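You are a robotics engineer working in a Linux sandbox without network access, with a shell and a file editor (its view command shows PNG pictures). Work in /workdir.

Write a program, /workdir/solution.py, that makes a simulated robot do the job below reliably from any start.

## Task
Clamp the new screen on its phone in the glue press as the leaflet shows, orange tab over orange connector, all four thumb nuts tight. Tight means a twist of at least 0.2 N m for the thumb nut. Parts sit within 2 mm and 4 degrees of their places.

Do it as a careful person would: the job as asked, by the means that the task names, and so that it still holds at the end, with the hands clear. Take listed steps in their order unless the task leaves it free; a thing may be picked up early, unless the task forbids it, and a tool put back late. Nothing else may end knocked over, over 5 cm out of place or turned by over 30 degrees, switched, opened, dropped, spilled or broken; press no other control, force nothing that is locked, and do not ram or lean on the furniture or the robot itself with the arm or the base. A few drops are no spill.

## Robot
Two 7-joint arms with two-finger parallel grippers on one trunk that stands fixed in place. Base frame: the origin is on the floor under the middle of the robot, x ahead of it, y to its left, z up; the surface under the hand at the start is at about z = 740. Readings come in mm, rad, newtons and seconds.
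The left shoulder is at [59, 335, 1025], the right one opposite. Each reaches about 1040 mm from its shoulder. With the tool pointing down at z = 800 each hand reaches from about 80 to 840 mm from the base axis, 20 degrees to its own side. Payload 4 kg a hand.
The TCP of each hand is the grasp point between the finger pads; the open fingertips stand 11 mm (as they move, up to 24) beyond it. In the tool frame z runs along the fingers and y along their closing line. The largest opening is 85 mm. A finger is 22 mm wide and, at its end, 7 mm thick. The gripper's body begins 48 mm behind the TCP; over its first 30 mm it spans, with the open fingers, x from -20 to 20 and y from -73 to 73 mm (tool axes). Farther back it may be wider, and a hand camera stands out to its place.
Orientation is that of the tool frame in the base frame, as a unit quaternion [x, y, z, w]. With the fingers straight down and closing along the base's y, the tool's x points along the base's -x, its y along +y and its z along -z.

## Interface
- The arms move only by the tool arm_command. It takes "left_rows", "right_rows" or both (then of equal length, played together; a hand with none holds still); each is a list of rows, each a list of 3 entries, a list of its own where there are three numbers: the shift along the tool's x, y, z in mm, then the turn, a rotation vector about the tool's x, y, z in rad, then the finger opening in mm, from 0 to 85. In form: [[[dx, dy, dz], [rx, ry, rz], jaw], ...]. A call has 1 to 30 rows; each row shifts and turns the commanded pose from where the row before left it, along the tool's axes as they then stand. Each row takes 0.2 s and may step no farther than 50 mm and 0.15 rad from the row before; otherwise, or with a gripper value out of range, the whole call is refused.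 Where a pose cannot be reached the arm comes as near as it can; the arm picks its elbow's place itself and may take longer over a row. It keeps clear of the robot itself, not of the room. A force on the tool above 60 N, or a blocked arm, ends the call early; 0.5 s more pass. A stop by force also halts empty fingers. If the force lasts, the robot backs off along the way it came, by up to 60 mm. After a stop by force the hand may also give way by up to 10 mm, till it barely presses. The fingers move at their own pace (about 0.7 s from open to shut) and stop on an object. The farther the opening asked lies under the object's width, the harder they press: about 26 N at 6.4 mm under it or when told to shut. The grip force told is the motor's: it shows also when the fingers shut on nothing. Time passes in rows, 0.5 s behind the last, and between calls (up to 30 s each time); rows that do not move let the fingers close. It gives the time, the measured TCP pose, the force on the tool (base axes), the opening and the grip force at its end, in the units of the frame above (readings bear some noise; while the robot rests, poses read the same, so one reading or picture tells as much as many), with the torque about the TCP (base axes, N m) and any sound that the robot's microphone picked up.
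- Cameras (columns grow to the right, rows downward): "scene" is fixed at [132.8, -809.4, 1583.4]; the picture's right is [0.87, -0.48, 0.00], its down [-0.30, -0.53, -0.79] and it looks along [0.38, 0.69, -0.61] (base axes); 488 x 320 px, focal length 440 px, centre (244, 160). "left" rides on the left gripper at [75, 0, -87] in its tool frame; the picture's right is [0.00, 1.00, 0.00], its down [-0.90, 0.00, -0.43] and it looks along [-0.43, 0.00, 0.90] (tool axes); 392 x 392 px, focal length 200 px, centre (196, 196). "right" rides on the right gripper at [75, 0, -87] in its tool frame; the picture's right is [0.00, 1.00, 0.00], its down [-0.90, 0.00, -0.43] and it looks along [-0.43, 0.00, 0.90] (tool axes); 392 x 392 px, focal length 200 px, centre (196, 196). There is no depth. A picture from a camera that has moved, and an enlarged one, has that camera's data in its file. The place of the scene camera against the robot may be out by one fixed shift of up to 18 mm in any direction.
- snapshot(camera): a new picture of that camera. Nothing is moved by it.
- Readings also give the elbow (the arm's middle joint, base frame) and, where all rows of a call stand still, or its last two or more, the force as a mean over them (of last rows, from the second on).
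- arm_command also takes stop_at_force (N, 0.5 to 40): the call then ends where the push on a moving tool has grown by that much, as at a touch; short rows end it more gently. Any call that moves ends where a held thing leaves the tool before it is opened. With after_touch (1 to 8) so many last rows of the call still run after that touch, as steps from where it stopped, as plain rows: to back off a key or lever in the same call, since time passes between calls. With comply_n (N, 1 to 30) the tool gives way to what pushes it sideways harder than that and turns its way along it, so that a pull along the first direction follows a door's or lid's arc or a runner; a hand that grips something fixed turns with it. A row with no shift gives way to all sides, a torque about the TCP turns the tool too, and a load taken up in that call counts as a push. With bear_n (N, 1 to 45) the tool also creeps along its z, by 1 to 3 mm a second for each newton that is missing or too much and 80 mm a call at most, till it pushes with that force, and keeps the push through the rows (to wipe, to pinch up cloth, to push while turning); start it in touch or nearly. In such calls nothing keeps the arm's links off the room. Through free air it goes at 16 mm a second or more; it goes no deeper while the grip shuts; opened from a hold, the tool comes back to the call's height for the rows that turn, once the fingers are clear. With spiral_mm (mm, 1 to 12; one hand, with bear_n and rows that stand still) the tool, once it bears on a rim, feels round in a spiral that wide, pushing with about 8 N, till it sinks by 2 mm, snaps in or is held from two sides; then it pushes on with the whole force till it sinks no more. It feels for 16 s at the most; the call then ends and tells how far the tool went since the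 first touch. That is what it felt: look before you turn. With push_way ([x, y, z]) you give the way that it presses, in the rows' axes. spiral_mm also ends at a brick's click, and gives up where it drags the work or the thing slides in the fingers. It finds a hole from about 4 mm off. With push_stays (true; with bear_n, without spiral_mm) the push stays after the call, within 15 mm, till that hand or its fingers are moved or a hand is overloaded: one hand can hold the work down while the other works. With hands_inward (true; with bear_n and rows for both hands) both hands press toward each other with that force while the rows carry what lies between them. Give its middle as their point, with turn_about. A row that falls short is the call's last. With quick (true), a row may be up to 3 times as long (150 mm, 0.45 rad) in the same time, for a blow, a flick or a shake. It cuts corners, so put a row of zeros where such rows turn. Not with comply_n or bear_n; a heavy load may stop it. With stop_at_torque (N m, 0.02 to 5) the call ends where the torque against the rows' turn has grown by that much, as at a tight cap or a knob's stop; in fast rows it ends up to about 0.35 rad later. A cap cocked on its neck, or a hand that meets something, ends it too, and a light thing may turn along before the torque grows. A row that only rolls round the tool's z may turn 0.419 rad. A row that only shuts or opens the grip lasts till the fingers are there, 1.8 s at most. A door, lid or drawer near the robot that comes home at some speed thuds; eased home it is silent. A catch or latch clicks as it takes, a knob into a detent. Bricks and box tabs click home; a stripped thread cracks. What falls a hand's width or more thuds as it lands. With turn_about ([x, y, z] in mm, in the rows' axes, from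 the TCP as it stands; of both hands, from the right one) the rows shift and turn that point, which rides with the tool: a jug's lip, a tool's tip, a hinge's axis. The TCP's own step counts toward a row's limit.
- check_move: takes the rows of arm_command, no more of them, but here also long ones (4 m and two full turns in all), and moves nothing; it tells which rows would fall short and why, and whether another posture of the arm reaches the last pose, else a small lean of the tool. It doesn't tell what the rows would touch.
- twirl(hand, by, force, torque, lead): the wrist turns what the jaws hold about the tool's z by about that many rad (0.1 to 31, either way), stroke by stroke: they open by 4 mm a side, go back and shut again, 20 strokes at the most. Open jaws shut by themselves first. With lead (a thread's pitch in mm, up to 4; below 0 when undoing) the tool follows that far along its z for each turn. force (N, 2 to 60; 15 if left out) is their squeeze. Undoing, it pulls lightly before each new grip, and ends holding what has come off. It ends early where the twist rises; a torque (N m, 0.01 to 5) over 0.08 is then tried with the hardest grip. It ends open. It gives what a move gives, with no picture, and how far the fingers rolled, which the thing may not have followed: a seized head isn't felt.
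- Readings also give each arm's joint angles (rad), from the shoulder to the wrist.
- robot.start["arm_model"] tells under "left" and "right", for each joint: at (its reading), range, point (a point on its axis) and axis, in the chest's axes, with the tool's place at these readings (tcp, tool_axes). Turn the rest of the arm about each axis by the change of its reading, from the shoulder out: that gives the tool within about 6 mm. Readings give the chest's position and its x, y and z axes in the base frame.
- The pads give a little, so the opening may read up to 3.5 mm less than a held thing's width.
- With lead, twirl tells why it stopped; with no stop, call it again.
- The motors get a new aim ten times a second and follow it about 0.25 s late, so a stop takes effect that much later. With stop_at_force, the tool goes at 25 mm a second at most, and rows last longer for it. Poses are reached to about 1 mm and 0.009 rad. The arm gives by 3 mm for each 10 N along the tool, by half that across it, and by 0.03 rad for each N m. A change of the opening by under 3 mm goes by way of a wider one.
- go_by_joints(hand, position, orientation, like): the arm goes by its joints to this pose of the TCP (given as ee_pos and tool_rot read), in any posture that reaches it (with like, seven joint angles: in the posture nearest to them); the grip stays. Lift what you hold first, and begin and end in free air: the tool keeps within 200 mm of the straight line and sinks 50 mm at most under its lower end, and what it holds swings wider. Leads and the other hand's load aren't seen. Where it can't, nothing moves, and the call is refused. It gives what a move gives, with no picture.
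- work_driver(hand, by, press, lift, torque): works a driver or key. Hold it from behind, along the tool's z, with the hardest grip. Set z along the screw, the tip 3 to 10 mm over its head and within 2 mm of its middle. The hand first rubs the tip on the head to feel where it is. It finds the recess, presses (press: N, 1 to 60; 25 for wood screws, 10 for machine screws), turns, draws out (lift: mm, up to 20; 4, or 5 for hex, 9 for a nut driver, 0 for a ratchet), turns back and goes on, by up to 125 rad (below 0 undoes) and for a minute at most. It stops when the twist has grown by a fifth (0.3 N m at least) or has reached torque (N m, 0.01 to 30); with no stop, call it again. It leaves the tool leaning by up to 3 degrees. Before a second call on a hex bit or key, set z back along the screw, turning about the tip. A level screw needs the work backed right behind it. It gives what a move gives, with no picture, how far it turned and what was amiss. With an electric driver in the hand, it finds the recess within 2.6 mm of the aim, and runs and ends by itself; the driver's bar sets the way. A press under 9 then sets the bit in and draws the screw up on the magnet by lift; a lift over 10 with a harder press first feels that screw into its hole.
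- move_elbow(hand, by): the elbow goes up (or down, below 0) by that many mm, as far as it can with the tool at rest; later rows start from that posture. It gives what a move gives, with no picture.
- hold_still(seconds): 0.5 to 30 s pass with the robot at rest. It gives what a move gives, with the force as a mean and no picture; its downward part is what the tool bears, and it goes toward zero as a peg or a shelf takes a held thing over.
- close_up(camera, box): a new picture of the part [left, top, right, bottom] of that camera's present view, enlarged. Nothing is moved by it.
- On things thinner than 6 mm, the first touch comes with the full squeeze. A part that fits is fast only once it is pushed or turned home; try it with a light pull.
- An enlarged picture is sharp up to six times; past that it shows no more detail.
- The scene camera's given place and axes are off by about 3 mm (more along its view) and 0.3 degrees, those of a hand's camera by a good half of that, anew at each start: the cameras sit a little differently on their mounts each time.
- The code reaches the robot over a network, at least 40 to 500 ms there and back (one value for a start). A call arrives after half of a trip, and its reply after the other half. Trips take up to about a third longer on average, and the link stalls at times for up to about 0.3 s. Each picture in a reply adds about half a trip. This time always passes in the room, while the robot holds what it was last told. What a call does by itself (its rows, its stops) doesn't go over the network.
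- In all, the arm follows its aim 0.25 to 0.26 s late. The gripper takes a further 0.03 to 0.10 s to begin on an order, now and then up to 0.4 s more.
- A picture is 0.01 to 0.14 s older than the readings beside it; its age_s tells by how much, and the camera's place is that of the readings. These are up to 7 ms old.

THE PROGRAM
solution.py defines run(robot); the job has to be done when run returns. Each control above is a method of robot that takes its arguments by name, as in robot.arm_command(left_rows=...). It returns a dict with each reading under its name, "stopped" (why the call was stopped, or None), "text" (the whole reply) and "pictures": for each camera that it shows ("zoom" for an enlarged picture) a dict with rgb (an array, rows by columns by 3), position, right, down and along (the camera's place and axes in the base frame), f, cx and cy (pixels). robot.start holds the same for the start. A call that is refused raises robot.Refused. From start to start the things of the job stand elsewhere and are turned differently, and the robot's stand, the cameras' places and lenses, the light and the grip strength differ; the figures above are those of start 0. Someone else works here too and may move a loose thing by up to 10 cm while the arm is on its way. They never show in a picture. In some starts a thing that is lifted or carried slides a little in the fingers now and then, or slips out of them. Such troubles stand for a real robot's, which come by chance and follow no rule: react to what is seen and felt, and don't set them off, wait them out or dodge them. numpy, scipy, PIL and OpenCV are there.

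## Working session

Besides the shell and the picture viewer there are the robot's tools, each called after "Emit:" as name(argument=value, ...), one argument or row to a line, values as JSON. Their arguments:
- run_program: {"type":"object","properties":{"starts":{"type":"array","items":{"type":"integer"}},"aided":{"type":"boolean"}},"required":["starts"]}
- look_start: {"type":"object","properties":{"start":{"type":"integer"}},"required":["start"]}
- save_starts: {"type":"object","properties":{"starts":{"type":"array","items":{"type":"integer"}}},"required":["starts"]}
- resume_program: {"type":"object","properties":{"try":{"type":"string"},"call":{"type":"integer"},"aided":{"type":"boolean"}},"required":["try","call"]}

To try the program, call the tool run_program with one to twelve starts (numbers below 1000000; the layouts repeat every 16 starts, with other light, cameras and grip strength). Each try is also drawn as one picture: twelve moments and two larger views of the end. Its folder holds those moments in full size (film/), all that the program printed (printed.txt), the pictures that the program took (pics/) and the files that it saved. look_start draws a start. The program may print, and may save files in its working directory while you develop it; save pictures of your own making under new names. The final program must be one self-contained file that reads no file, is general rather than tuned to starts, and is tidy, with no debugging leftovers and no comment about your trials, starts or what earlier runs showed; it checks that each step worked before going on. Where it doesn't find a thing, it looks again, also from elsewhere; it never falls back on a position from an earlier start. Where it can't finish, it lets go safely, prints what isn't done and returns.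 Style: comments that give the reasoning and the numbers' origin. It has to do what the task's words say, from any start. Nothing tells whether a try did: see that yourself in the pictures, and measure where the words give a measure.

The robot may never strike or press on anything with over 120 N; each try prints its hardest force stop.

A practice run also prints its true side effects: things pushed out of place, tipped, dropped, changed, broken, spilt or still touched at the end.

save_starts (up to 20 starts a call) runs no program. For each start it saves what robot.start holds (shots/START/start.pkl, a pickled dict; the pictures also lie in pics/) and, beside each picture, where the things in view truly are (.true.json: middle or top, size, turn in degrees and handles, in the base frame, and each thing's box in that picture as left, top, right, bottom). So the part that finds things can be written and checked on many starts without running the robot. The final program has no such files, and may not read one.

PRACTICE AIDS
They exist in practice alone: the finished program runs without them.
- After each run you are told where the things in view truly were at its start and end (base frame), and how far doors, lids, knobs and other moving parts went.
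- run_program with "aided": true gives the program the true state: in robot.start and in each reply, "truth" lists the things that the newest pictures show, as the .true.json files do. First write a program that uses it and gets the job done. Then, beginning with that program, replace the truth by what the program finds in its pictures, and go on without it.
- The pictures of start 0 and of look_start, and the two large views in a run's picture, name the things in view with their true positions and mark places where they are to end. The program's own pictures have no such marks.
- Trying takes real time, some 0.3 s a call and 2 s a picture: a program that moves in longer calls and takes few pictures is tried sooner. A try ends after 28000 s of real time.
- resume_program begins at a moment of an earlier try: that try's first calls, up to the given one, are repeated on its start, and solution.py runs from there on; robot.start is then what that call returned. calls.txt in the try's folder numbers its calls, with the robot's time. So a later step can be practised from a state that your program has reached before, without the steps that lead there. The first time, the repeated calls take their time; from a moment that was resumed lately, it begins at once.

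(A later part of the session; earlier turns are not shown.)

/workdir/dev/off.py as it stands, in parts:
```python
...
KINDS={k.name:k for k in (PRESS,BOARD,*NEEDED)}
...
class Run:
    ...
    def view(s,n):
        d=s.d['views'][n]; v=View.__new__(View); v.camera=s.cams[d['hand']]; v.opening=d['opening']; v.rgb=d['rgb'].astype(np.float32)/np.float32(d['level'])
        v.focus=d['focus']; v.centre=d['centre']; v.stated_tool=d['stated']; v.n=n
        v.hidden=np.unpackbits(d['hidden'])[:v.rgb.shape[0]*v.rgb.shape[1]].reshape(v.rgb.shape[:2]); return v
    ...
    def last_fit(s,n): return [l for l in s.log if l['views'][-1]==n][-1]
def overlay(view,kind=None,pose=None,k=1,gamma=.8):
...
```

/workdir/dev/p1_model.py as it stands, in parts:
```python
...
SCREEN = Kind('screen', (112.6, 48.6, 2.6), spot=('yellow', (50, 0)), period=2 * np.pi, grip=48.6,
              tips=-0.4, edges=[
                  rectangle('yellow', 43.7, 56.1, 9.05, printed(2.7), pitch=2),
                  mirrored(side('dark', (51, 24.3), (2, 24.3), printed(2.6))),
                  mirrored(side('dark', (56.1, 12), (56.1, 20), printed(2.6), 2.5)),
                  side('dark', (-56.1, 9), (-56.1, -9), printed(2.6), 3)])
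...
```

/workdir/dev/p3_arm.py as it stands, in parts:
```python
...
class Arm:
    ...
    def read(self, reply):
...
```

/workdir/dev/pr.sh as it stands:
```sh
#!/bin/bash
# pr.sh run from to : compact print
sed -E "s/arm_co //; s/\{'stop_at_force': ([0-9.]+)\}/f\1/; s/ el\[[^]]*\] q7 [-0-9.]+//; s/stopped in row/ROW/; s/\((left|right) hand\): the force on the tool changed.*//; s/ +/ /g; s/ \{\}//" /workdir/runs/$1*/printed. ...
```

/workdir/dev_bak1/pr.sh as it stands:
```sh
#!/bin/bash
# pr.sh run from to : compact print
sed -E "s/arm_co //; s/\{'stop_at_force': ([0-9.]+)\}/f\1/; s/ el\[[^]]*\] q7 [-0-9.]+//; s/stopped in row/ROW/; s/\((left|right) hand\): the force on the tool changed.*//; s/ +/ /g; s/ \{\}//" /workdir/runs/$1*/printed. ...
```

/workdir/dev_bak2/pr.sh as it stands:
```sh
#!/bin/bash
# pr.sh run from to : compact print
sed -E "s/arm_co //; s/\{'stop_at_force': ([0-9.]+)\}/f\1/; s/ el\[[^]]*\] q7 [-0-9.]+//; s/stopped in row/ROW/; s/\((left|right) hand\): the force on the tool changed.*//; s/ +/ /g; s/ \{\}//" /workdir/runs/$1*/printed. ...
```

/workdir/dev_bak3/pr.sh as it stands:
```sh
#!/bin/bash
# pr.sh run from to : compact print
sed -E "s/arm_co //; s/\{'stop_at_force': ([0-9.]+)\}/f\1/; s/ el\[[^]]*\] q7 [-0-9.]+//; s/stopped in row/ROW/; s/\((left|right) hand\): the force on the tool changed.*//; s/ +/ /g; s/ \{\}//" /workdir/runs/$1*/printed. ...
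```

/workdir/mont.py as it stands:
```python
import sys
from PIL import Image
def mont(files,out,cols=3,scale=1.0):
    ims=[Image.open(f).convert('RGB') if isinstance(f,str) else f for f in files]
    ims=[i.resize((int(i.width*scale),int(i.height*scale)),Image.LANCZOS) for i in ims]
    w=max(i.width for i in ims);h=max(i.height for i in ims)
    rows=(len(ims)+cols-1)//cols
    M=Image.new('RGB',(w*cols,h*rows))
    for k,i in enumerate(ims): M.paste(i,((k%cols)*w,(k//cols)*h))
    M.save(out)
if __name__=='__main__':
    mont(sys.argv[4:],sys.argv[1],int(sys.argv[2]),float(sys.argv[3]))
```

```bash
cd /workdir; bash dev/pr.sh 016_start16 282 420 200 | grep -v "fit rubber\|fit thumb\|fit press\|fit parts"
```

```text
== 3 lay the screen on the phone call 209 t 343 real 536 cpu 64
 plan screen [691.59 174.77] left cost 0.40 lean 5 hold [-0.74 0. 21.62] rolls 1.78 1.92
 #210 t356.0 r n7 p[ 353.9 -474.2 999.8] w60.5 g0.0 F[ 1. -0.6 0.1] T[ 0. 0. -0.01] 
 #211 t359.9 l n16 p[568.8 257. 917.7] w59.1 g0.1 F[ 0.2 -0.2 0. ] T[ 0. 0.03 -0.02] 
 #212 t363.0 l n11 p[691. 183.2 859.1] w59.1 g0.0 F[-0.5 -0.2 -0.4] T[0. 0.05 0.01] 
 fit screen v[213] [691.85 174.7 759.05] yaw -92.24 tilt [ 0.62 19.81] share 0.93 moved [0.07 0.27 0. ]
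 plan screen [691.85 174.7 ] left cost 0.06 lean 5 hold [-0.74 0. 21.62] rolls 1.76 1.92
 #214 t364.6 l n1 p[692. 182.5 859.3] w59.1 g0.0 F[-0.2 0.8 -0.3] T[ 0. 0.03 -0.01] 
 #215 t368.3 l n15 f6.0 p[692.2 182.3 785.8] w59.1 g0.1 F[0.1 0.6 0.5] T[0.02 0.02 0. ] 
 fit screen v[213, 216] [691.96 174.66 759.04] yaw -92.28 tilt [ 0.77 19.8 ] share 0.93 moved [0.04 0.11 0. ]
 fit screen v[216] [692.06 174.63 759.19] yaw -92.25 tilt [ 0.71 19.79] share 0.98 moved [0.07 0.11 0.13]
 #217 t370.6 l n3 f4 p[691.7 182.3 779.1] w59.1 g0.0 F[-0.6 -0.2 1.2] T[ 0.01 -0.04 0. ] 
 #218 t371.5 l n1 f3 p[691.3 182.4 778.5] w59.1 g0.0 F[-0.1 0.8 0.8] T[-0.03 0.02 0. ] 
 #219 t372.4 l n1 f3 p[692.2 182.7 780.2] w59.1 g0.1 F[-0.1 0. 0. ] T[-0.01 -0.03 0. ] 
 #220 t373.6 l n1 p[692.2 182.8 780.4] w51.2 g0.0 F[0.2 1. 0.5] T[-0.02 0.01 0. ] 
 #221 t374.7 l n1 p[692.3 182.8 780.6] w48.8 g8.0 F[ 0. -0.3 0.4] T[0.02 0.01 0.01] 
 #222 t375.7 l n1 p[692.3 182.8 780.6] w48.8 g22.7 F[-0.2 0.7 -0.5] T[ 0.01 0. -0.02] 
 #223 t376.8 l n2 p[690.1 182.5 838.5] w48.8 g22.5 F[ 0. -0.6 -0.7] T[-0.02 0.02 -0.01] 
 #224 t378.2 l n3 p[676.4 170.3 838.2] w48.8 g21.9 F[-0.4 0.7 -0.5] T[ 0.02 -0.03 0.02] 
 fit phone v[225] [675.83 99.81 757.27] yaw -90.20 tilt [ 0.07 -0.22] share 1.00 moved [0.57 0.19 0. ]
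 #226 t379.9 l n2 p[675.7 101.5 835.6] w48.8 g22.4 F[ 0.4 -0.1 -0.8] T[-0.06 0. 0.06] 
 fit screen v[227] [675.66 101.31 813.1 ] yaw -90.25 tilt [-0.15 -0.06] share 0.90 moved [-0.15 0.01 0.29]
 #228 t382.5 l n7 f6.0 p[676.7 99.5 805.2] w48.8 g22.7 F[-0.8 -0.3 -0.4] T[ 0.01 -0.03 0.01] 
 fit screen v[229] [676.91 99.38 782.1 ] yaw -90.38 tilt [-0.33 -0.05] share 0.97 moved [0.07 0.08 0.09]
 #230 t384.4 l n3 f6.0 p[676.3 99.5 790.3] w48.8 g23.1 F[ 0.5 0.1 -1.4] T[0.02 0.02 0.01] 
 #231 t386.4 l n9 f3.0 p[678.9 99.3 790.7] w39.1 g0.9 F[ 3.1 -0.6 2.2] T[ 0.04 0.02 -0.02] ROW 6 
 TROUBLE the screen is not in the fingers call 231
lay the screen on the phone: the screen is not in the fingers
 #232 t387.6 l n1 p[676. 98.5 789.1] w47.2 g0.1 F[0.4 0.3 1.9] T[0. 0. 0.] 
 #233 t388.7 l n2 p[676.5 101.1 860.4] w60.2 g0.0 F[ 0.1 0. -1.1] T[-0.02 -0.02 -0.02] 
 #234 t393.8 l n22 p[ 591. 334. 1040.5] w60.2 g0.1 F[ 0.4 -0.6 -0.6] T[ 0. -0.02 0.01] 
 #237 t397.3 l n7 p[ 587.7 42.2 1039.5] w60.2 g0.2 F[ 0.3 -0.7 0. ] T[-0.03 -0.01 0.02] 
 #240 t401.3 l n9 p[ 392.7 368.4 1001.4] w60.2 g0.0 F[-0.9 -0.5 0.6] T[ 0. -0.05 -0.01] 
 #241 t403.7 r n8 p[ 592.2 -255.6 1041. ] w60.5 g0.0 F[-0.3 0. 0.8] T[ 0.03 0.01 -0.01] 
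 fit screen v[239, 238, 242] [674.1 99.6 765.87] yaw -90.16 tilt [-0. -0.] share 0.97 moved [-1.6 -2.9 0. ]
== 3 lay the screen on the phone call 243 t 404 real 615 cpu 75
 plan screen [674.1 99.6] left cost 1.89 lean 0 hold [-0. 0. 21.94] rolls 1.93 1.93
 #244 t415.6 r n8 p[ 349.4 -480.5 1000.5] w60.5 g0.0 F[0.4 0.5 0.2] T[0. 0.04 0. ] 
 #245 t421.6 l n26 p[675. 98.7 857.4] w59.0 g0.1 F[-1. -0.7 0.6] T[-0.01 -0.01 0.01] 
 fit screen v[246] [673.91 99.11 765.87] yaw -90.08 tilt [0. 0.] share 0.56 moved [ 0.49 -0.19 -0. ]
 plan screen [673.91 99.11] left cost 1.57 lean 0 hold [-0. 0. 21.94] rolls 1.93 1.93
 #247 t425.7 l n14 f6.0 p[673.2 99.5 792.8] w59.0 g0.0 F[0.5 0.4 0.1] T[0.03 0. 0. ] 
 fit screen v[246, 248] [674.15 99.1 765.86] yaw -90.28 tilt [0. 0.] share 0.67 moved [ 0.01 0.23 -0. ]
 fit screen v[248] [674.19 99.09 765.92] yaw -90.29 tilt [0.02 0.11] share 0.76 moved [0.01 0.05 0.05]
 #249 t427.9 l n3 f4 p[674.4 100.3 786.9] w59.0 g0.1 F[0.5 0. 0.3] T[-0.05 -0.02 -0.01] 
 #250 t428.8 l n1 f3 p[674.2 100.5 786.5] w59.0 g0.0 F[-0.1 0.1 -0.3] T[0. 0.01 0.01] 
 #251 t429.7 l n1 f3 p[674. 99.8 786.9] w59.0 g0.1 F[ 0.1 -0.1 -0.2] T[-0.04 -0.05 0.03] 
 #252 t430.6 l n1 f3 p[674.2 99. 788. ] w59.0 g0.1 F[ 0.3 -0.4 0.8] T[ 0.02 -0.01 0.03] 
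 #253 t431.8 l n1 p[674.2 99.1 788. ] w51.2 g0.1 F[-0.5 0.5 -0.4] T[0.03 0.03 0.04] 
 #254 t432.9 l n1 p[674.4 98.8 789.1] w45.5 g0.2 F[0.2 0. 1.7] T[ 0. 0.01 -0.01] 
 #255 t434.0 l n1 p[674.6 98.7 789.8] w39.7 g1.6 F[-0.5 -0.2 4. ] T[-0.05 0.1 0.01] 
 TROUBLE the screen is not in the fingers call 255
lay the screen on the phone: the screen is not in the fingers
 #256 t435.2 l n1 p[674.9 99.1 788.4] w47.7 g0.1 F[ 0.7 -0.4 1.6] T[0.01 0.02 0.02] 
 #257 t436.3 l n2 p[672.3 97.4 859.1] w60.4 g0.0 F[-0.6 -0.1 -1. ] T[-0.01 -0.01 -0.01] 
 #258 t441.5 l n22 p[ 635.5 275.4 1041. ] w60.4 g0.1 F[0.5 0. 0.2] T[-0.01 -0.01 -0.01] 
 #261 t445.1 l n7 p[ 632.2 -21.6 1041.2] w60.4 g0.0 F[ 0.3 0. -0.4] T[0.01 0.01 0.01] 
 #264 t449.8 l n11 p[ 393.1 369. 1002. ] w60.4 g0.2 F[ 0.2 -0.6 0.2] T[0. 0.01 0.01] 
 #265 t452.9 r n8 p[ 636.9 -317.4 1042.5] w60.5 g0.2 F[-0.5 -0.9 0.9] T[ 0. -0.02 0. ] 
 fit screen v[263, 262, 260] [674.56 99.82 765.87] yaw -90.15 tilt [-0. -0.] share 0.78 moved [-0.87 -1.55 0. ]
== 3 lay the screen on the phone call 267 t 453 real 675 cpu 85
 plan screen [674.56 99.82] left cost 1.89 lean 0 hold [-0. 0. 21.94] rolls 1.93 1.93
 #268 t465.9 r n8 p[ 346.5 -481.2 1001.1] w60.5 g0.0 F[-0.8 0.2 -0.4] T[0.03 0.01 0. ] 
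 #269 t472.2 l n27 p[674.6 100.2 859.2] w58.4 g0.0 F[ 0.4 0.1 -0.2] T[-0.02 -0.02 -0.02] 
 fit screen v[270] [674.09 98.62 765.87] yaw -90.16 tilt [ 0. -0.] share 0.61 moved [ 1.21 -0.47 0. ]
 plan screen [674.09 98.62] left cost 1.56 lean 0 hold [-0. 0. 21.94] rolls 1.93 1.93
 #271 t476.6 l n14 f6.0 p[674.5 97.2 792.5] w58.4 g0.0 F[-0.6 -0.4 0.9] T[0. 0. 0.02] 
 fit screen v[270, 272] [674.31 98.89 765.86] yaw -90.32 tilt [0. 0.] share 0.71 moved [-0.28 0.23 -0. ]
 fit screen v[272] [674.35 99.04 765.87] yaw -90.29 tilt [0.04 0.16] share 0.82 moved [-0.15 0.03 0. ]
 #273 t479.4 l n3 f4 p[674. 98.6 788.3] w58.4 g0.0 F[-0.7 -0.2 0.3] T[ 0. 0. -0.01] 
 #274 t480.5 l n1 p[673.5 98.7 788. ] w50.4 g0.2 F[ 0.6 -0.3 0.5] T[-0.05 -0.01 -0.01] 
 #275 t481.6 l n1 p[673.7 98.7 788.9] w45.7 g0.8 F[0. 0.4 2. ] T[ 0.01 -0.04 -0.01] 
 #276 t483.3 l n1 p[673.6 98.3 790. ] w39.5 g1.7 F[ 0.5 -0.4 3.8] T[ 0.01 -0.01 -0.01] 
 TROUBLE the screen is not in the fingers call 276
lay the screen on the phone: the screen is not in the fingers
 #277 t484.4 l n1 p[672.9 98.2 788.6] w47.6 g0.1 F[-0.9 0.7 3.1] T[-0.02 -0.05 0.01] 
 #278 t485.5 l n2 p[673.3 96.4 860.5] w60.8 g0.0 F[-0.3 0. -1. ] T[0.01 0.06 0. ] 
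 #279 t490.7 l n22 p[ 518.2 377. 1041.8] w60.8 g0.0 F[-0.1 0.2 0.6] T[-0.03 -0.01 -0.02] 
 #282 t493.4 l n7 p[ 520.6 82.4 1041.8] w60.8 g0.0 F[ 0.5 0.2 -0.3] T[-0.04 0. -0.01] 
 #285 t497.0 l n8 p[389.4 369.8 997.6] w60.8 g0.1 F[ 0.1 -0.4 -0.3] T[-0.03 0. 0. ] 
 #286 t500.0 r n8 p[ 517.3 -215.8 1038.9] w60.5 g0.0 F[0.7 0.5 0.3] T[ 0.02 -0.01 0.02] 
 fit screen v[284, 283, 287] [673.61 99.5 765.87] yaw -89.95 tilt [0. 0.] share 0.81 moved [-4.67 -4.96 -0. ]
== 3 lay the screen on the phone call 288 t 500 real 733 cpu 100
 plan screen [673.61 99.5 ] left cost 1.90 lean 0 hold [-0. 0. 21.94] rolls 1.93 1.93
 #289 t516.7 r n8 p[ 349.9 -480.4 997.6] w60.5 g0.0 F[ 0.4 0.2 -0.2] T[-0.01 0.01 0. ] 
 #290 t523.4 l n26 p[675.6 98.1 861.5] w59.2 g0.1 F[ 0.5 -0.8 -0.4] T[ 0.03 -0.04 0.02] 
 fit screen v[291] [674.29 98.39 765.87] yaw -89.93 tilt [0. 0.] share 0.61 moved [ 1.11 0.67 -0. ]
 plan screen [674.29 98.39] left cost 1.56 lean 0 hold [-0. 0. 21.94] rolls 1.93 1.93
 #292 t527.8 l n14 f6.0 p[674.1 98.4 794.3] w59.2 g0.0 F[0.2 0.2 0.1] T[ 0.01 0. -0.02] 
 fit screen v[291, 293] [674.94 98.68 765.87] yaw -90.37 tilt [-0. 0.] share 0.75 moved [-0.28 0.66 0. ]
 fit screen v[293] [674.94 99. 765.95] yaw -90.32 tilt [-0.01 0.31] share 0.90 moved [-0.32 -0. 0.08]
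 #294 t530.1 l n3 f4 p[675.2 99.4 787.7] w59.2 g0.1 F[ 0.3 0.4 -0.1] T[ 0.01 -0.01 -0.01] 
 #295 t531.0 l n1 f3 p[674.7 98.2 787.6] w59.2 g0.0 F[1.2 0.4 0. ] T[0.03 0. 0.04] 
 #296 t532.6 l n1 f3 p[674.8 98.2 787.8] w59.2 g0.0 F[-0.3 0.6 -2. ] T[-0.01 0.03 -0.03] 
 #297 t533.8 l n1 p[674.8 98.2 787.8] w51.2 g0.1 F[-0.5 0.8 -0.3] T[ 0. -0.01 -0.01] 
 #298 t534.7 l n1 p[675. 98. 789.] w45.2 g0.6 F[-0.1 0.3 2.5] T[ 0.02 0.04 -0.01] 
 #299 t535.9 l n1 p[674.7 97.7 789.7] w39.8 g0.9 F[-1.2 -0.3 3.6] T[0.04 0.02 0.02] 
 TROUBLE the screen is not in the fingers call 299
lay the screen on the phone: the screen is not in the fingers
 #300 t537.4 l n1 p[674.5 97.7 789.6] w48.4 g0.0 F[ 0.1 0.4 -0.3] T[-0.03 0.04 0. ] 
 #301 t538.5 l n2 p[674.4 96.3 858.4] w48.4 g0.1 F[ 0.5 -0.1 -0.2] T[0. 0. 0.01] 
 #302 t541.4 l n10 p[ 390.6 370.8 1002.7] w48.4 g0.1 F[ 0.6 -0.5 -0.8] T[0.03 0.01 0.02] 
Not done: lay the screen on the phone; lay the pad on the screen; make room round the press; put the plate on the studs; put the buffers on the studs; set the nuts on the studs; run the nuts down; tig
END call 302 t 541 real 767
```

```bash
cd /workdir; cat > /tmp/a.py <<'E'
exec(open('/workdir/dev/off.py').read().split("if __name__")[0])
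r=Run('016_start16'); r2=Run('016_start23'); r3=Run('016_start25')
ims=[]
for run,ns in ((r,[189,192]),(r2,[148,163]),(r3,[192])):
    for n in ns:
        l=run.last_fit(n); ims.append(overlay(run.view(n),KINDS[l['kind']],l['pose'],1))
print([l['views'] for l in r.log if l['kind']=='screen'])
ims.append(overlay(r.view(r.log[-1]['views'][-1]),SCREEN,r.log[-1]['pose'],1))
print([i.size for i in ims])
mont(ims,'/workdir/pics/m1.png',3,1)
E
python3 /tmp/a.py
```

```text
[[3, 4, 7], [163], [163, 165], [163, 165], [165], [179, 182, 178], [189], [189], [189, 192], [192], [205, 202, 204], [213], [213, 216], [216], [227], [229], [239, 238, 242], [246], [246, 248], [248], [263, 262, 260], [270], [270, 272], [272], [284, 283, 287], [291], [291, 293], [293]]
[(392, 392), (392, 392), (392, 392), (392, 392), (392, 392), (392, 392)]
```

View /workdir/pics/m1.png

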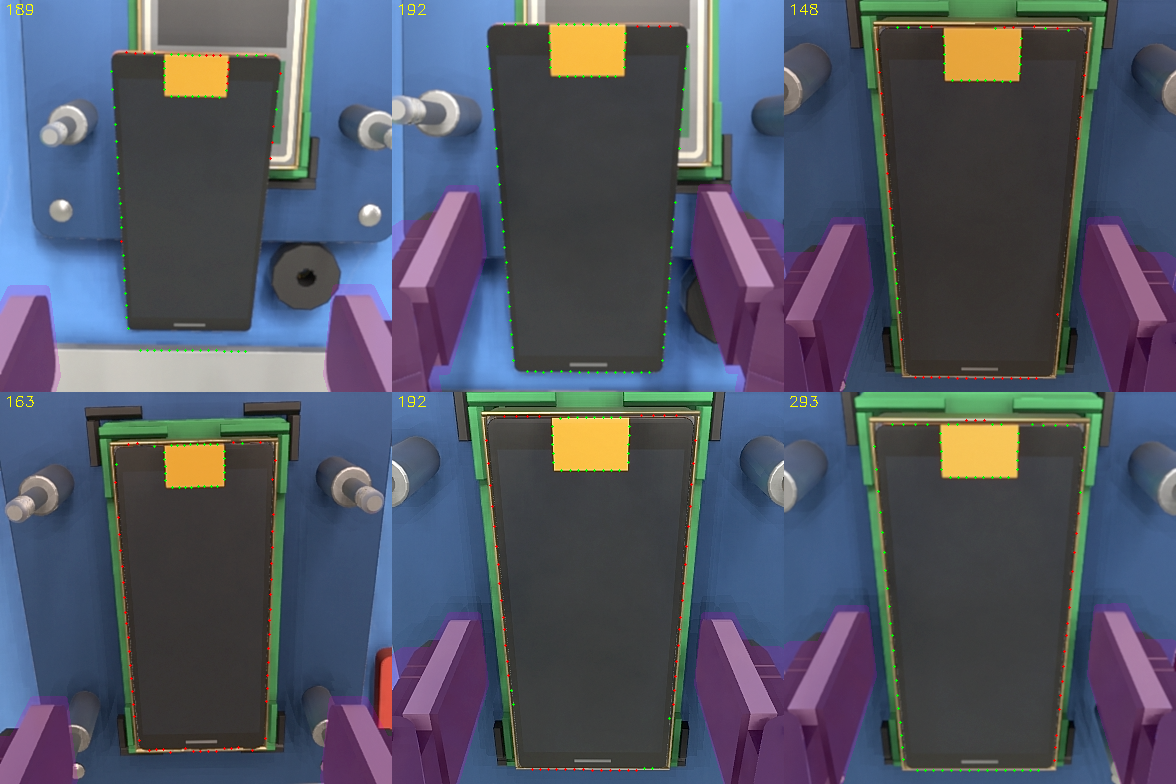

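```bash
cd /workdir; for s in 18 20 21 22 24 26 29 30 31; do echo "--- $s"; grep -n "TROUBLE\|touched\|left the tool" runs/016_start$s/printed.txt | cut -c1-130 | grep -v "^[0-9]*:[a-z]" | head -20; done
```

```text
--- 18
20:   touched -0.26
148:   touched 0.28
152:   touched 0.17
--- 20
20:   touched -0.23
209:   touched 0.09
213:   touched 0.29
303:  TROUBLE the rubber buffer does not go into its place call 245
494:  TROUBLE the rubber buffer has been moved call 395
546:  TROUBLE the rubber buffer is not seen in its place call 440
564:  TROUBLE the rubber buffer cannot be gripped where it lies call 452
581:  TROUBLE the rubber buffer cannot be gripped where it lies call 463
597:  TROUBLE the rubber buffer cannot be gripped where it lies call 474
614:  TROUBLE the rubber buffer cannot be gripped where it lies call 485
--- 21
20:   touched -0.37
165:   touched 0.18
169:   touched 0.29
266:  TROUBLE the rubber buffer does not go into its place call 206
444:  TROUBLE the rubber buffer is not seen in its place call 346
464:  TROUBLE the rubber buffer cannot be gripped where it lies call 358
481:  TROUBLE the rubber buffer cannot be gripped where it lies call 369
498:  TROUBLE the rubber buffer cannot be gripped where it lies call 380
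517:  TROUBLE the rubber buffer cannot be gripped where it lies call 391
534:  TROUBLE the rubber buffer cannot be gripped where it lies call 402
--- 22
20:   touched -0.26
101:    #64 t128.8 arm_co l n6 {} p[605.7 292.6 836.2] w43.0 g0.0 F[ 0.2 -5.6 -0.1] T[ 0.58 -0.05  0.01] el[ 362.  400. 1314.] q7 
102:  TROUBLE the left arm was stopped in row 2 (left hand): the held thing left the tool; the commanded pose is now the measured 
222:   touched 0.2
226:   touched 0.2
701:  TROUBLE the thumb nut is not in the fingers call 565
709:  TROUBLE the thumb nut is not in the fingers call 570
718:  TROUBLE the thumb nut is not in the fingers call 576
726:  TROUBLE the thumb nut is not in the fingers call 581
734:  TROUBLE the thumb nut is not in the fingers call 586
742:  TROUBLE the thumb nut is not in the fingers call 591
--- 24
19:   touched -0.16
168:   touched 0.08
172:   touched 0.17
271:  TROUBLE the rubber buffer does not go into its place call 208
429:  TROUBLE the rubber buffer is not seen in its place call 327
449:  TROUBLE the rubber buffer cannot be gripped where it lies call 339
523:  TROUBLE the rubber buffer is not seen in its place call 399
542:  TROUBLE the rubber buffer cannot be gripped where it lies call 411
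558:  TROUBLE the rubber buffer cannot be gripped where it lies call 422
575:  TROUBLE the rubber buffer cannot be gripped where it lies call 433
595:  TROUBLE the rubber buffer cannot be gripped where it lies call 444
613:  TROUBLE the rubber buffer cannot be gripped where it lies call 455
--- 26
20:   touched 0.14
100:    #64 t132.2 arm_co l n10 {'stop_at_force': 6.0} p[625.5  49.1 824.3] w43.4 g0.1 F[ 0.4 -0.2 -1.1] T[-0.02  0.    0.01] el[ 
101:  TROUBLE the phone is not in the fingers call 64
208:   touched 0.09
212:   touched -0.21
267:    #194 t325.3 arm_co r n6 {} p[ 691.9 -187.6  848. ] w16.5 g0.1 F[-0.6  3.9 -0.2] T[-0.44 -0.07 -0.01] el[ 405. -269. 1258.]
268:  TROUBLE the right arm was stopped in row 2 (right hand): the held thing left the tool; the commanded pose is now the measure
437:  TROUBLE the rubber buffer is not seen in its place call 327
455:  TROUBLE the rubber buffer cannot be gripped where it lies call 339
472:  TROUBLE the rubber buffer cannot be gripped where it lies call 350
489:  TROUBLE the rubber buffer cannot be gripped where it lies call 361
506:  TROUBLE the rubber buffer cannot be gripped where it lies call 372
523:  TROUBLE the rubber buffer cannot be gripped where it lies call 383
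--- 29
20:   touched -0.16
184:   touched 0.02
188:   touched 0.12
327:  TROUBLE the rubber buffer is not seen in its place call 247
371:  TROUBLE the rubber buffer has slipped in the fingers call 282
394:  TROUBLE the rubber buffer cannot be gripped where it lies call 298
411:  TROUBLE the rubber buffer cannot be gripped where it lies call 309
486:  TROUBLE the rubber buffer is no longer where it was call 369
501:  TROUBLE no rubber buffer is found call 380
517:  TROUBLE the rubber buffer cannot be gripped where it lies call 391
535:  TROUBLE the rubber buffer cannot be gripped where it lies call 402
550:  TROUBLE no rubber buffer is found call 413
566:  TROUBLE the rubber buffer cannot be gripped where it lies call 424
--- 30
19:   touched -0.21
189:   touched 0.11
193:   touched 0.08
--- 31
19:   touched -0.16
154:   touched 0.11
158:   touched 0.11
417:  TROUBLE the thumb nut has been moved call 305
440:  TROUBLE the thumb nut has been moved call 322
463:  TROUBLE the thumb nut has been moved call 339
490:  TROUBLE the thumb nut has been moved call 356
513:  TROUBLE the thumb nut has been moved call 373
536:  TROUBLE the thumb nut has been moved call 390
```

```bash
cd /workdir; for s in 18 20 21 22 24 26 29 30 31; do echo "--- $s"; awk '/^== /{step=$2} step>=7 && step<=10' runs/016_start$s/printed.txt | grep "stop_at_force': 6}\|stop_at_force': 3.0}\|== \|TROUBLE" | sed -E "s/arm_co //; s/\{'stop_at_force': ([0-9.]+)\}/f\1/; s/ el\[[^]]*\] q7 [-0-9.]+//; s/stopped in row/ROW/; s/\((left|right) hand\): the force on the tool changed.*//; s/ +/ /g; s/ \{\}//; s/ T\[[^]]*\]//" | cut -c1-110 | head -16; done
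```

```text
--- 18
== 7 put the buffers on the studs call 148 t 266 real 455 cpu 43
 #163 t293.9 l n4 f3.0 p[721.9 143.8 822.6] w17.4 g21.8 F[-0.1 -1.1 -0.3] 
 #164 t297.0 l n12 f6 p[721.7 143.1 809.8] w17.4 g22.6 F[-1.3 1.2 3.5] 
== 8 put the buffers on the studs call 167 t 299 real 495 cpu 46
 #184 t325.4 l n4 f3.0 p[721.5 55.9 822.7] w17.6 g21.1 F[ 1.8 -0.1 1.1] 
 #185 t328.6 l n12 f6 p[721.6 55.6 809.8] w17.6 g20.9 F[-0.6 0.6 3.7] 
== 9 put the buffers on the studs call 188 t 331 real 536 cpu 50
 #204 t361.8 r n4 f3.0 p[627.3 143.1 825.3] w17.7 g22.4 F[ 0.8 0.5 -0.3] 
 #205 t364.9 r n12 f6 p[627.4 143.2 811.3] w17.7 g22.1 F[-1.1 -1.2 4.8] 
== 10 put the buffers on the studs call 208 t 368 real 580 cpu 52
 #227 t399.3 l n4 f3.0 p[625.5 57. 825.8] w16.8 g16.9 F[ 0.3 -0.1 0. ] 
 #228 t402.6 l n12 f6 p[625.6 56.7 811.5] w16.8 g16.7 F[0.5 0.1 1.3] ROW 12 
--- 20
== 7 put the buffers on the studs call 290 t 399 real 646 cpu 58
 #311 t428.5 l n4 f3.0 p[671.4 93. 825.5] w17.9 g26.7 F[ 0.8 -0.2 -0.3] ROW 4 
 #320 t435.6 l n4 f3.0 p[670.9 94.7 826.1] w17.9 g26.7 F[ 1.6 -1. 2.7] 
 #321 t439.0 l n13 f6 p[671.2 94. 810.6] w17.9 g26.9 F[ 0.4 -0.7 0.5] ROW 13 
== 8 put the buffers on the studs call 324 t 441 real 696 cpu 61
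 #352 t477.6 r n4 f3.0 p[671. 6.2 826.5] w17.7 g30.1 F[0.9 0.3 1.3] 
 #353 t480.7 r n13 f6 p[671.5 6.2 811.7] w17.7 g30.7 F[ 1.5 -2.2 1. ] ROW 12 
== 9 put the buffers on the studs call 356 t 483 real 746 cpu 65
 #376 t513.4 l n4 f3.0 p[578.5 94.4 826.2] w18.2 g28.4 F[-0.7 -0.3 0.1] ROW 4 
 #385 t520.7 l n4 f3.0 p[577.5 94.8 824.4] w18.2 g28.8 F[ 0. -0.5 0.3] 
 #386 t524.1 l n12 f6 p[577.8 94.8 810.9] w18.2 g28.7 F[0.4 0. 0.4] ROW 12 
== 10 put the buffers on the studs call 389 t 526 real 800 cpu 69
 TROUBLE the rubber buffer has been moved call 395
== 10 put the buffers on the studs call 407 t 553 real 845 cpu 79
 #436 t595.9 r n4 f3.0 p[577.7 6.3 821.4] w17.5 g26.5 F[ 0.3 -1.3 0. ] 
 #437 t598.2 r n11 f6 p[577.9 6.7 816.1] w17.1 g26.5 F[-0.3 -1.5 0.7] ROW 9 
--- 21
== 7 put the buffers on the studs call 246 t 358 real 600 cpu 54
 #264 t388.2 l n4 f3.0 p[769.5 95.1 824.3] w17.6 g23.0 F[0.1 1.3 0.1] 
 #265 t390.8 l n12 f6 p[769.5 95.8 816.4] w17.6 g23.2 F[-0.5 -0.3 -0.5] ROW 10 
== 8 put the buffers on the studs call 268 t 393 real 642 cpu 57
 #287 t422.6 r n4 f3.0 p[768.4 4.3 825. ] w16.8 g20.6 F[ 0. 0.5 -0.5] 
 #288 t425.6 r n12 f6 p[769.4 4.6 811.6] w16.8 g20.2 F[-0.2 -0.1 2.7] 
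== 9 put the buffers on the studs call 291 t 428 real 689 cpu 60
 #315 t462.9 l n4 f3.0 p[679.6 93. 823.9] w17.5 g23.0 F[-1.2 -0.3 0.4] 
 #316 t466.4 l n12 f6 p[679.9 93.4 810.5] w17.5 g22.6 F[ 1.2 0.9 -0.6] ROW 12 
== 10 put the buffers on the studs call 319 t 468 real 739 cpu 62
 #342 t502.9 r n4 f3.0 p[677.5 6.5 824. ] w18.0 g27.9 F[0.6 0.6 0.5] 
 #343 t505.2 r n12 f6 p[678.4 6.5 816.8] w18.0 g27.7 F[0.4 0.7 1.2] ROW 8 
 TROUBLE the rubber buffer is not seen in its place call 346
== 10 put the buffers on the studs call 358 t 522 real 813 cpu 72
 TROUBLE the rubber buffer cannot be gripped where it lies call 358
== 10 put the buffers on the studs call 369 t 543 real 850 cpu 81
--- 22
== 7 put the buffers on the studs call 229 t 351 real 572 cpu 57
 #245 t377.7 l n4 f3.0 p[672.1 93.4 823.5] w17.8 g20.2 F[ 0.5 -0.1 0.4] 
 #246 t380.7 l n12 f6 p[672.4 93.1 810. ] w17.8 g20.1 F[-0.7 1.5 4.5] 
== 8 put the buffers on the studs call 249 t 383 real 612 cpu 60
 #270 t412.9 r n4 f3.0 p[670.5 5. 818.5] w16.8 g17.9 F[ 0.1 0.1 -1.2] 
 #271 t415.6 r n12 f6 p[670.4 5.4 809.2] w16.8 g18.7 F[-0.5 0.1 0.7] ROW 11 
== 9 put the buffers on the studs call 274 t 418 real 655 cpu 63
 #288 t439.2 r n4 f3.0 p[578.1 94.4 824.9] w17.9 g17.8 F[1.2 0. 0.3] 
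 #289 t442.5 r n12 f6 p[578.3 94.1 810.5] w17.9 g17.9 F[-0.3 -1. 0.3] ROW 12 
== 10 put the buffers on the studs call 292 t 444 real 690 cpu 65
 #309 t467.0 r n4 f3.0 p[578.7 5.6 826.4] w18.1 g19.6 F[-0.6 -0.5 0.7] ROW 4 
 #316 t472.9 r n4 f3.0 p[578.5 5.4 826.4] w18.1 g19.1 F[-0.7 -0.2 1.6] 
 #317 t476.3 r n13 f6 p[578.3 6. 811.2] w18.1 g19.8 F[0.3 0.5 0.4] ROW 13 
--- 24
== 7 put the buffers on the studs call 255 t 498 real 705 cpu 59
 #279 t543.4 l n4 f3.0 p[671.2 93.9 823.5] w17.0 g17.0 F[ 1. -0.7 0. ] 
 #280 t546.7 l n12 f6 p[671.8 94.3 809.9] w17.0 g16.7 F[-0.5 0.2 4.2] 
== 8 put the buffers on the studs call 283 t 550 real 763 cpu 63
 #304 t591.0 r n4 f3.0 p[671.9 5.6 825.1] w18.2 g19.7 F[-0.3 -0.1 -0.4] 
 #305 t594.6 r n13 f6 p[672.2 6.1 810. ] w18.2 g20.0 F[-0.8 -0.8 3.5] 
== 9 put the buffers on the studs call 308 t 598 real 818 cpu 67
 #323 t631.7 l n4 f3.0 p[578.1 94.5 823.2] w17.0 g20.3 F[-0.5 -0.1 0.5] 
 #324 t634.5 l n12 f6 p[577.9 94.5 817. ] w17.0 g20.7 F[-0.8 -0.9 0.8] ROW 8 
 TROUBLE the rubber buffer is not seen in its place call 327
== 9 put the buffers on the studs call 339 t 657 real 894 cpu 78
 TROUBLE the rubber buffer cannot be gripped where it lies call 339
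== 9 put the buffers on the studs call 350 t 690 real 944 cpu 94
 #368 t727.5 l n4 f3.0 p[578.2 95.1 825.9] w17.6 g22.4 F[ 0.9 -0.6 -0.2] ROW 4 
 #374 t735.0 l n4 f3.0 p[577.2 94.8 823.2] w17.6 g22.5 F[-0.6 0.4 0.6] 
 #375 t738.6 l n12 f6 p[577.5 94. 810.2] w17.6 g22.0 F[-0.3 -0.4 0.2] ROW 12 
--- 26
== 7 put the buffers on the studs call 230 t 378 real 604 cpu 67
 #247 t408.9 l n4 f3.0 p[670.8 94.1 823.2] w17.7 g31.9 F[ 0.3 0.6 -0.5] 
 #248 t411.8 l n11 f6 p[672.1 93.5 810.4] w17.7 g32.1 F[-1.7 1.1 4.9] 
== 8 put the buffers on the studs call 251 t 414 real 648 cpu 71
 #271 t445.5 r n4 f3.0 p[671.2 5.1 823. ] w17.9 g35.6 F[ 0.5 -0.2 -0.4] 
 #272 t447.9 r n12 f6 p[671.2 5.2 817.1] w17.9 g36.4 F[-1.2 0.7 0.4] ROW 9 
== 9 put the buffers on the studs call 275 t 450 real 692 cpu 73
 #295 t475.9 r n4 f3.0 p[579.2 93.8 825.8] w16.9 g35.1 F[-0.3 -0.4 -0.6] ROW 4 
 #303 t483.1 r n4 f3.0 p[579.5 94.3 824.1] w16.9 g34.8 F[ 0.8 -0.2 0.2] 
 #304 t486.1 r n12 f6 p[579.1 94.3 810.4] w16.9 g34.9 F[-2.1 -1.2 4.1] 
== 10 put the buffers on the studs call 307 t 488 real 742 cpu 76
 #323 t512.5 r n4 f3.0 p[577.9 5.2 824.6] w18.0 g39.1 F[-0.8 0.7 -0.1] 
 #324 t514.9 r n12 f6 p[578.5 5.9 818.1] w18.0 g38.4 F[-1.4 0.9 0.4] ROW 9 
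 TROUBLE the rubber buffer is not seen in its place call 327
== 10 put the buffers on the studs call 339 t 531 real 800 cpu 84
 TROUBLE the rubber buffer cannot be gripped where it lies call 339
--- 29
== 7 put the buffers on the studs call 185 t 269 real 447 cpu 40
 #202 t294.9 r n4 f3.0 p[571. 94.4 825.9] w17.8 g23.7 F[0.6 0.2 1.8] 
 #203 t298.3 r n13 f6 p[571.1 93.9 810.5] w17.8 g23.3 F[0.8 1. 0.2] ROW 13 
== 8 put the buffers on the studs call 206 t 300 real 489 cpu 45
 #220 t322.0 r n4 f3.0 p[570.7 6.1 826.1] w17.1 g17.0 F[-0.1 0. 1.1] 
 #221 t325.4 r n13 f6 p[571. 5.5 810.5] w17.1 g17.1 F[1.2 1.2 2. ] ROW 13 
== 9 put the buffers on the studs call 224 t 327 real 526 cpu 49
 #243 t356.0 l n4 f3.0 p[477.7 93.7 823.2] w17.7 g24.5 F[ 0.1 -0.3 -0.1] 
 #244 t358.2 l n11 f6 p[478.2 94.3 817.2] w17.7 g24.2 F[0.5 0.6 1.3] ROW 8 
 TROUBLE the rubber buffer is not seen in its place call 247
== 9 put the buffers on the studs call 259 t 377 real 595 cpu 56
 #280 t411.7 r n4 f3.0 p[478.8 93.8 827. ] w17.9 g23.2 F[-0.1 -0.5 0.5] ROW 4 
 TROUBLE the rubber buffer has slipped in the fingers call 282
== 9 put the buffers on the studs call 298 t 437 real 678 cpu 66
 TROUBLE the rubber buffer cannot be gripped where it lies call 298
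== 9 put the buffers on the studs call 309 t 459 real 710 cpu 77
--- 30
== 7 put the buffers on the studs call 200 t 315 real 524 cpu 42
 #228 t356.6 l n4 f3.0 p[671.7 94.8 825.3] w17.9 g24.3 F[-0.3 -0.7 0.5] 
 #229 t359.2 l n12 f6 p[671.6 94.5 816.8] w17.9 g23.3 F[ 0.6 -2.4 -1.6] ROW 10 
== 8 put the buffers on the studs call 232 t 361 real 584 cpu 47
 #250 t392.6 r n4 f3.0 p[670.3 5.1 825.9] w18.2 g19.7 F[ 0. -0.1 -0.4] 
 #251 t395.9 r n13 f6 p[670.7 5.5 810.1] w18.2 g19.8 F[ 2.3 -0.2 3.7] 
== 9 put the buffers on the studs call 254 t 398 real 628 cpu 51
 #271 t424.9 l n4 f3.0 p[577.3 94.9 824.6] w17.0 g21.4 F[-0.3 -0.7 0.9] 
 #272 t427.4 l n13 f6 p[578. 94.2 816.7] w17.0 g21.4 F[-0.4 -0.2 0.2] ROW 9 
== 10 put the buffers on the studs call 275 t 430 real 669 cpu 53
 #302 t467.7 r n4 f3.0 p[579. 5.9 822.7] w18.5 g23.4 F[0.5 0.7 0.2] 
 #303 t470.6 r n11 f6 p[578.8 6.1 809.1] w18.5 g23.2 F[0. 0.3 3.6] 
--- 31
== 7 put the buffers on the studs call 158 t 289 real 467 cpu 38
 #175 t322.2 l n4 f3.0 p[720.7 144.3 825.3] w16.5 g27.0 F[ 0.7 0.7 -0.3] ROW 3 
 #179 t326.5 l n4 f3.0 p[721.4 143.9 823.7] w16.5 g26.8 F[-0.3 1. -0.3] 
 #180 t330.0 l n12 f6 p[721.1 143.9 809.8] w16.5 g26.4 F[-0.2 0.2 0.4] ROW 12 
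== 8 put the buffers on the studs call 183 t 332 real 525 cpu 42
 #199 t358.0 l n4 f3.0 p[721.7 55.5 826.3] w17.2 g32.5 F[-0.2 0.6 2.4] 
 #200 t360.7 l n13 f6 p[721.8 55.6 817.9] w17.2 g32.6 F[ 0.4 -0.3 1.1] ROW 9 
== 9 put the buffers on the studs call 203 t 363 real 564 cpu 46
 #225 t396.4 l n4 f3.0 p[627.9 144.6 824.1] w17.1 g33.4 F[0.2 0.1 0.1] 
 #226 t399.9 l n12 f6 p[627.9 144.6 810.1] w16.7 g32.8 F[-0.7 0. 0.5] ROW 12 
== 10 put the buffers on the studs call 229 t 402 real 616 cpu 48
 #245 t428.2 l n4 f3.0 p[625.1 57.2 827.9] w17.0 g31.4 F[ 0.3 -1.6 0.3] 
 #246 t431.5 l n12 f6 p[625.3 57.3 813.9] w17.0 g31.3 F[-0.6 0.3 3.3] 
```

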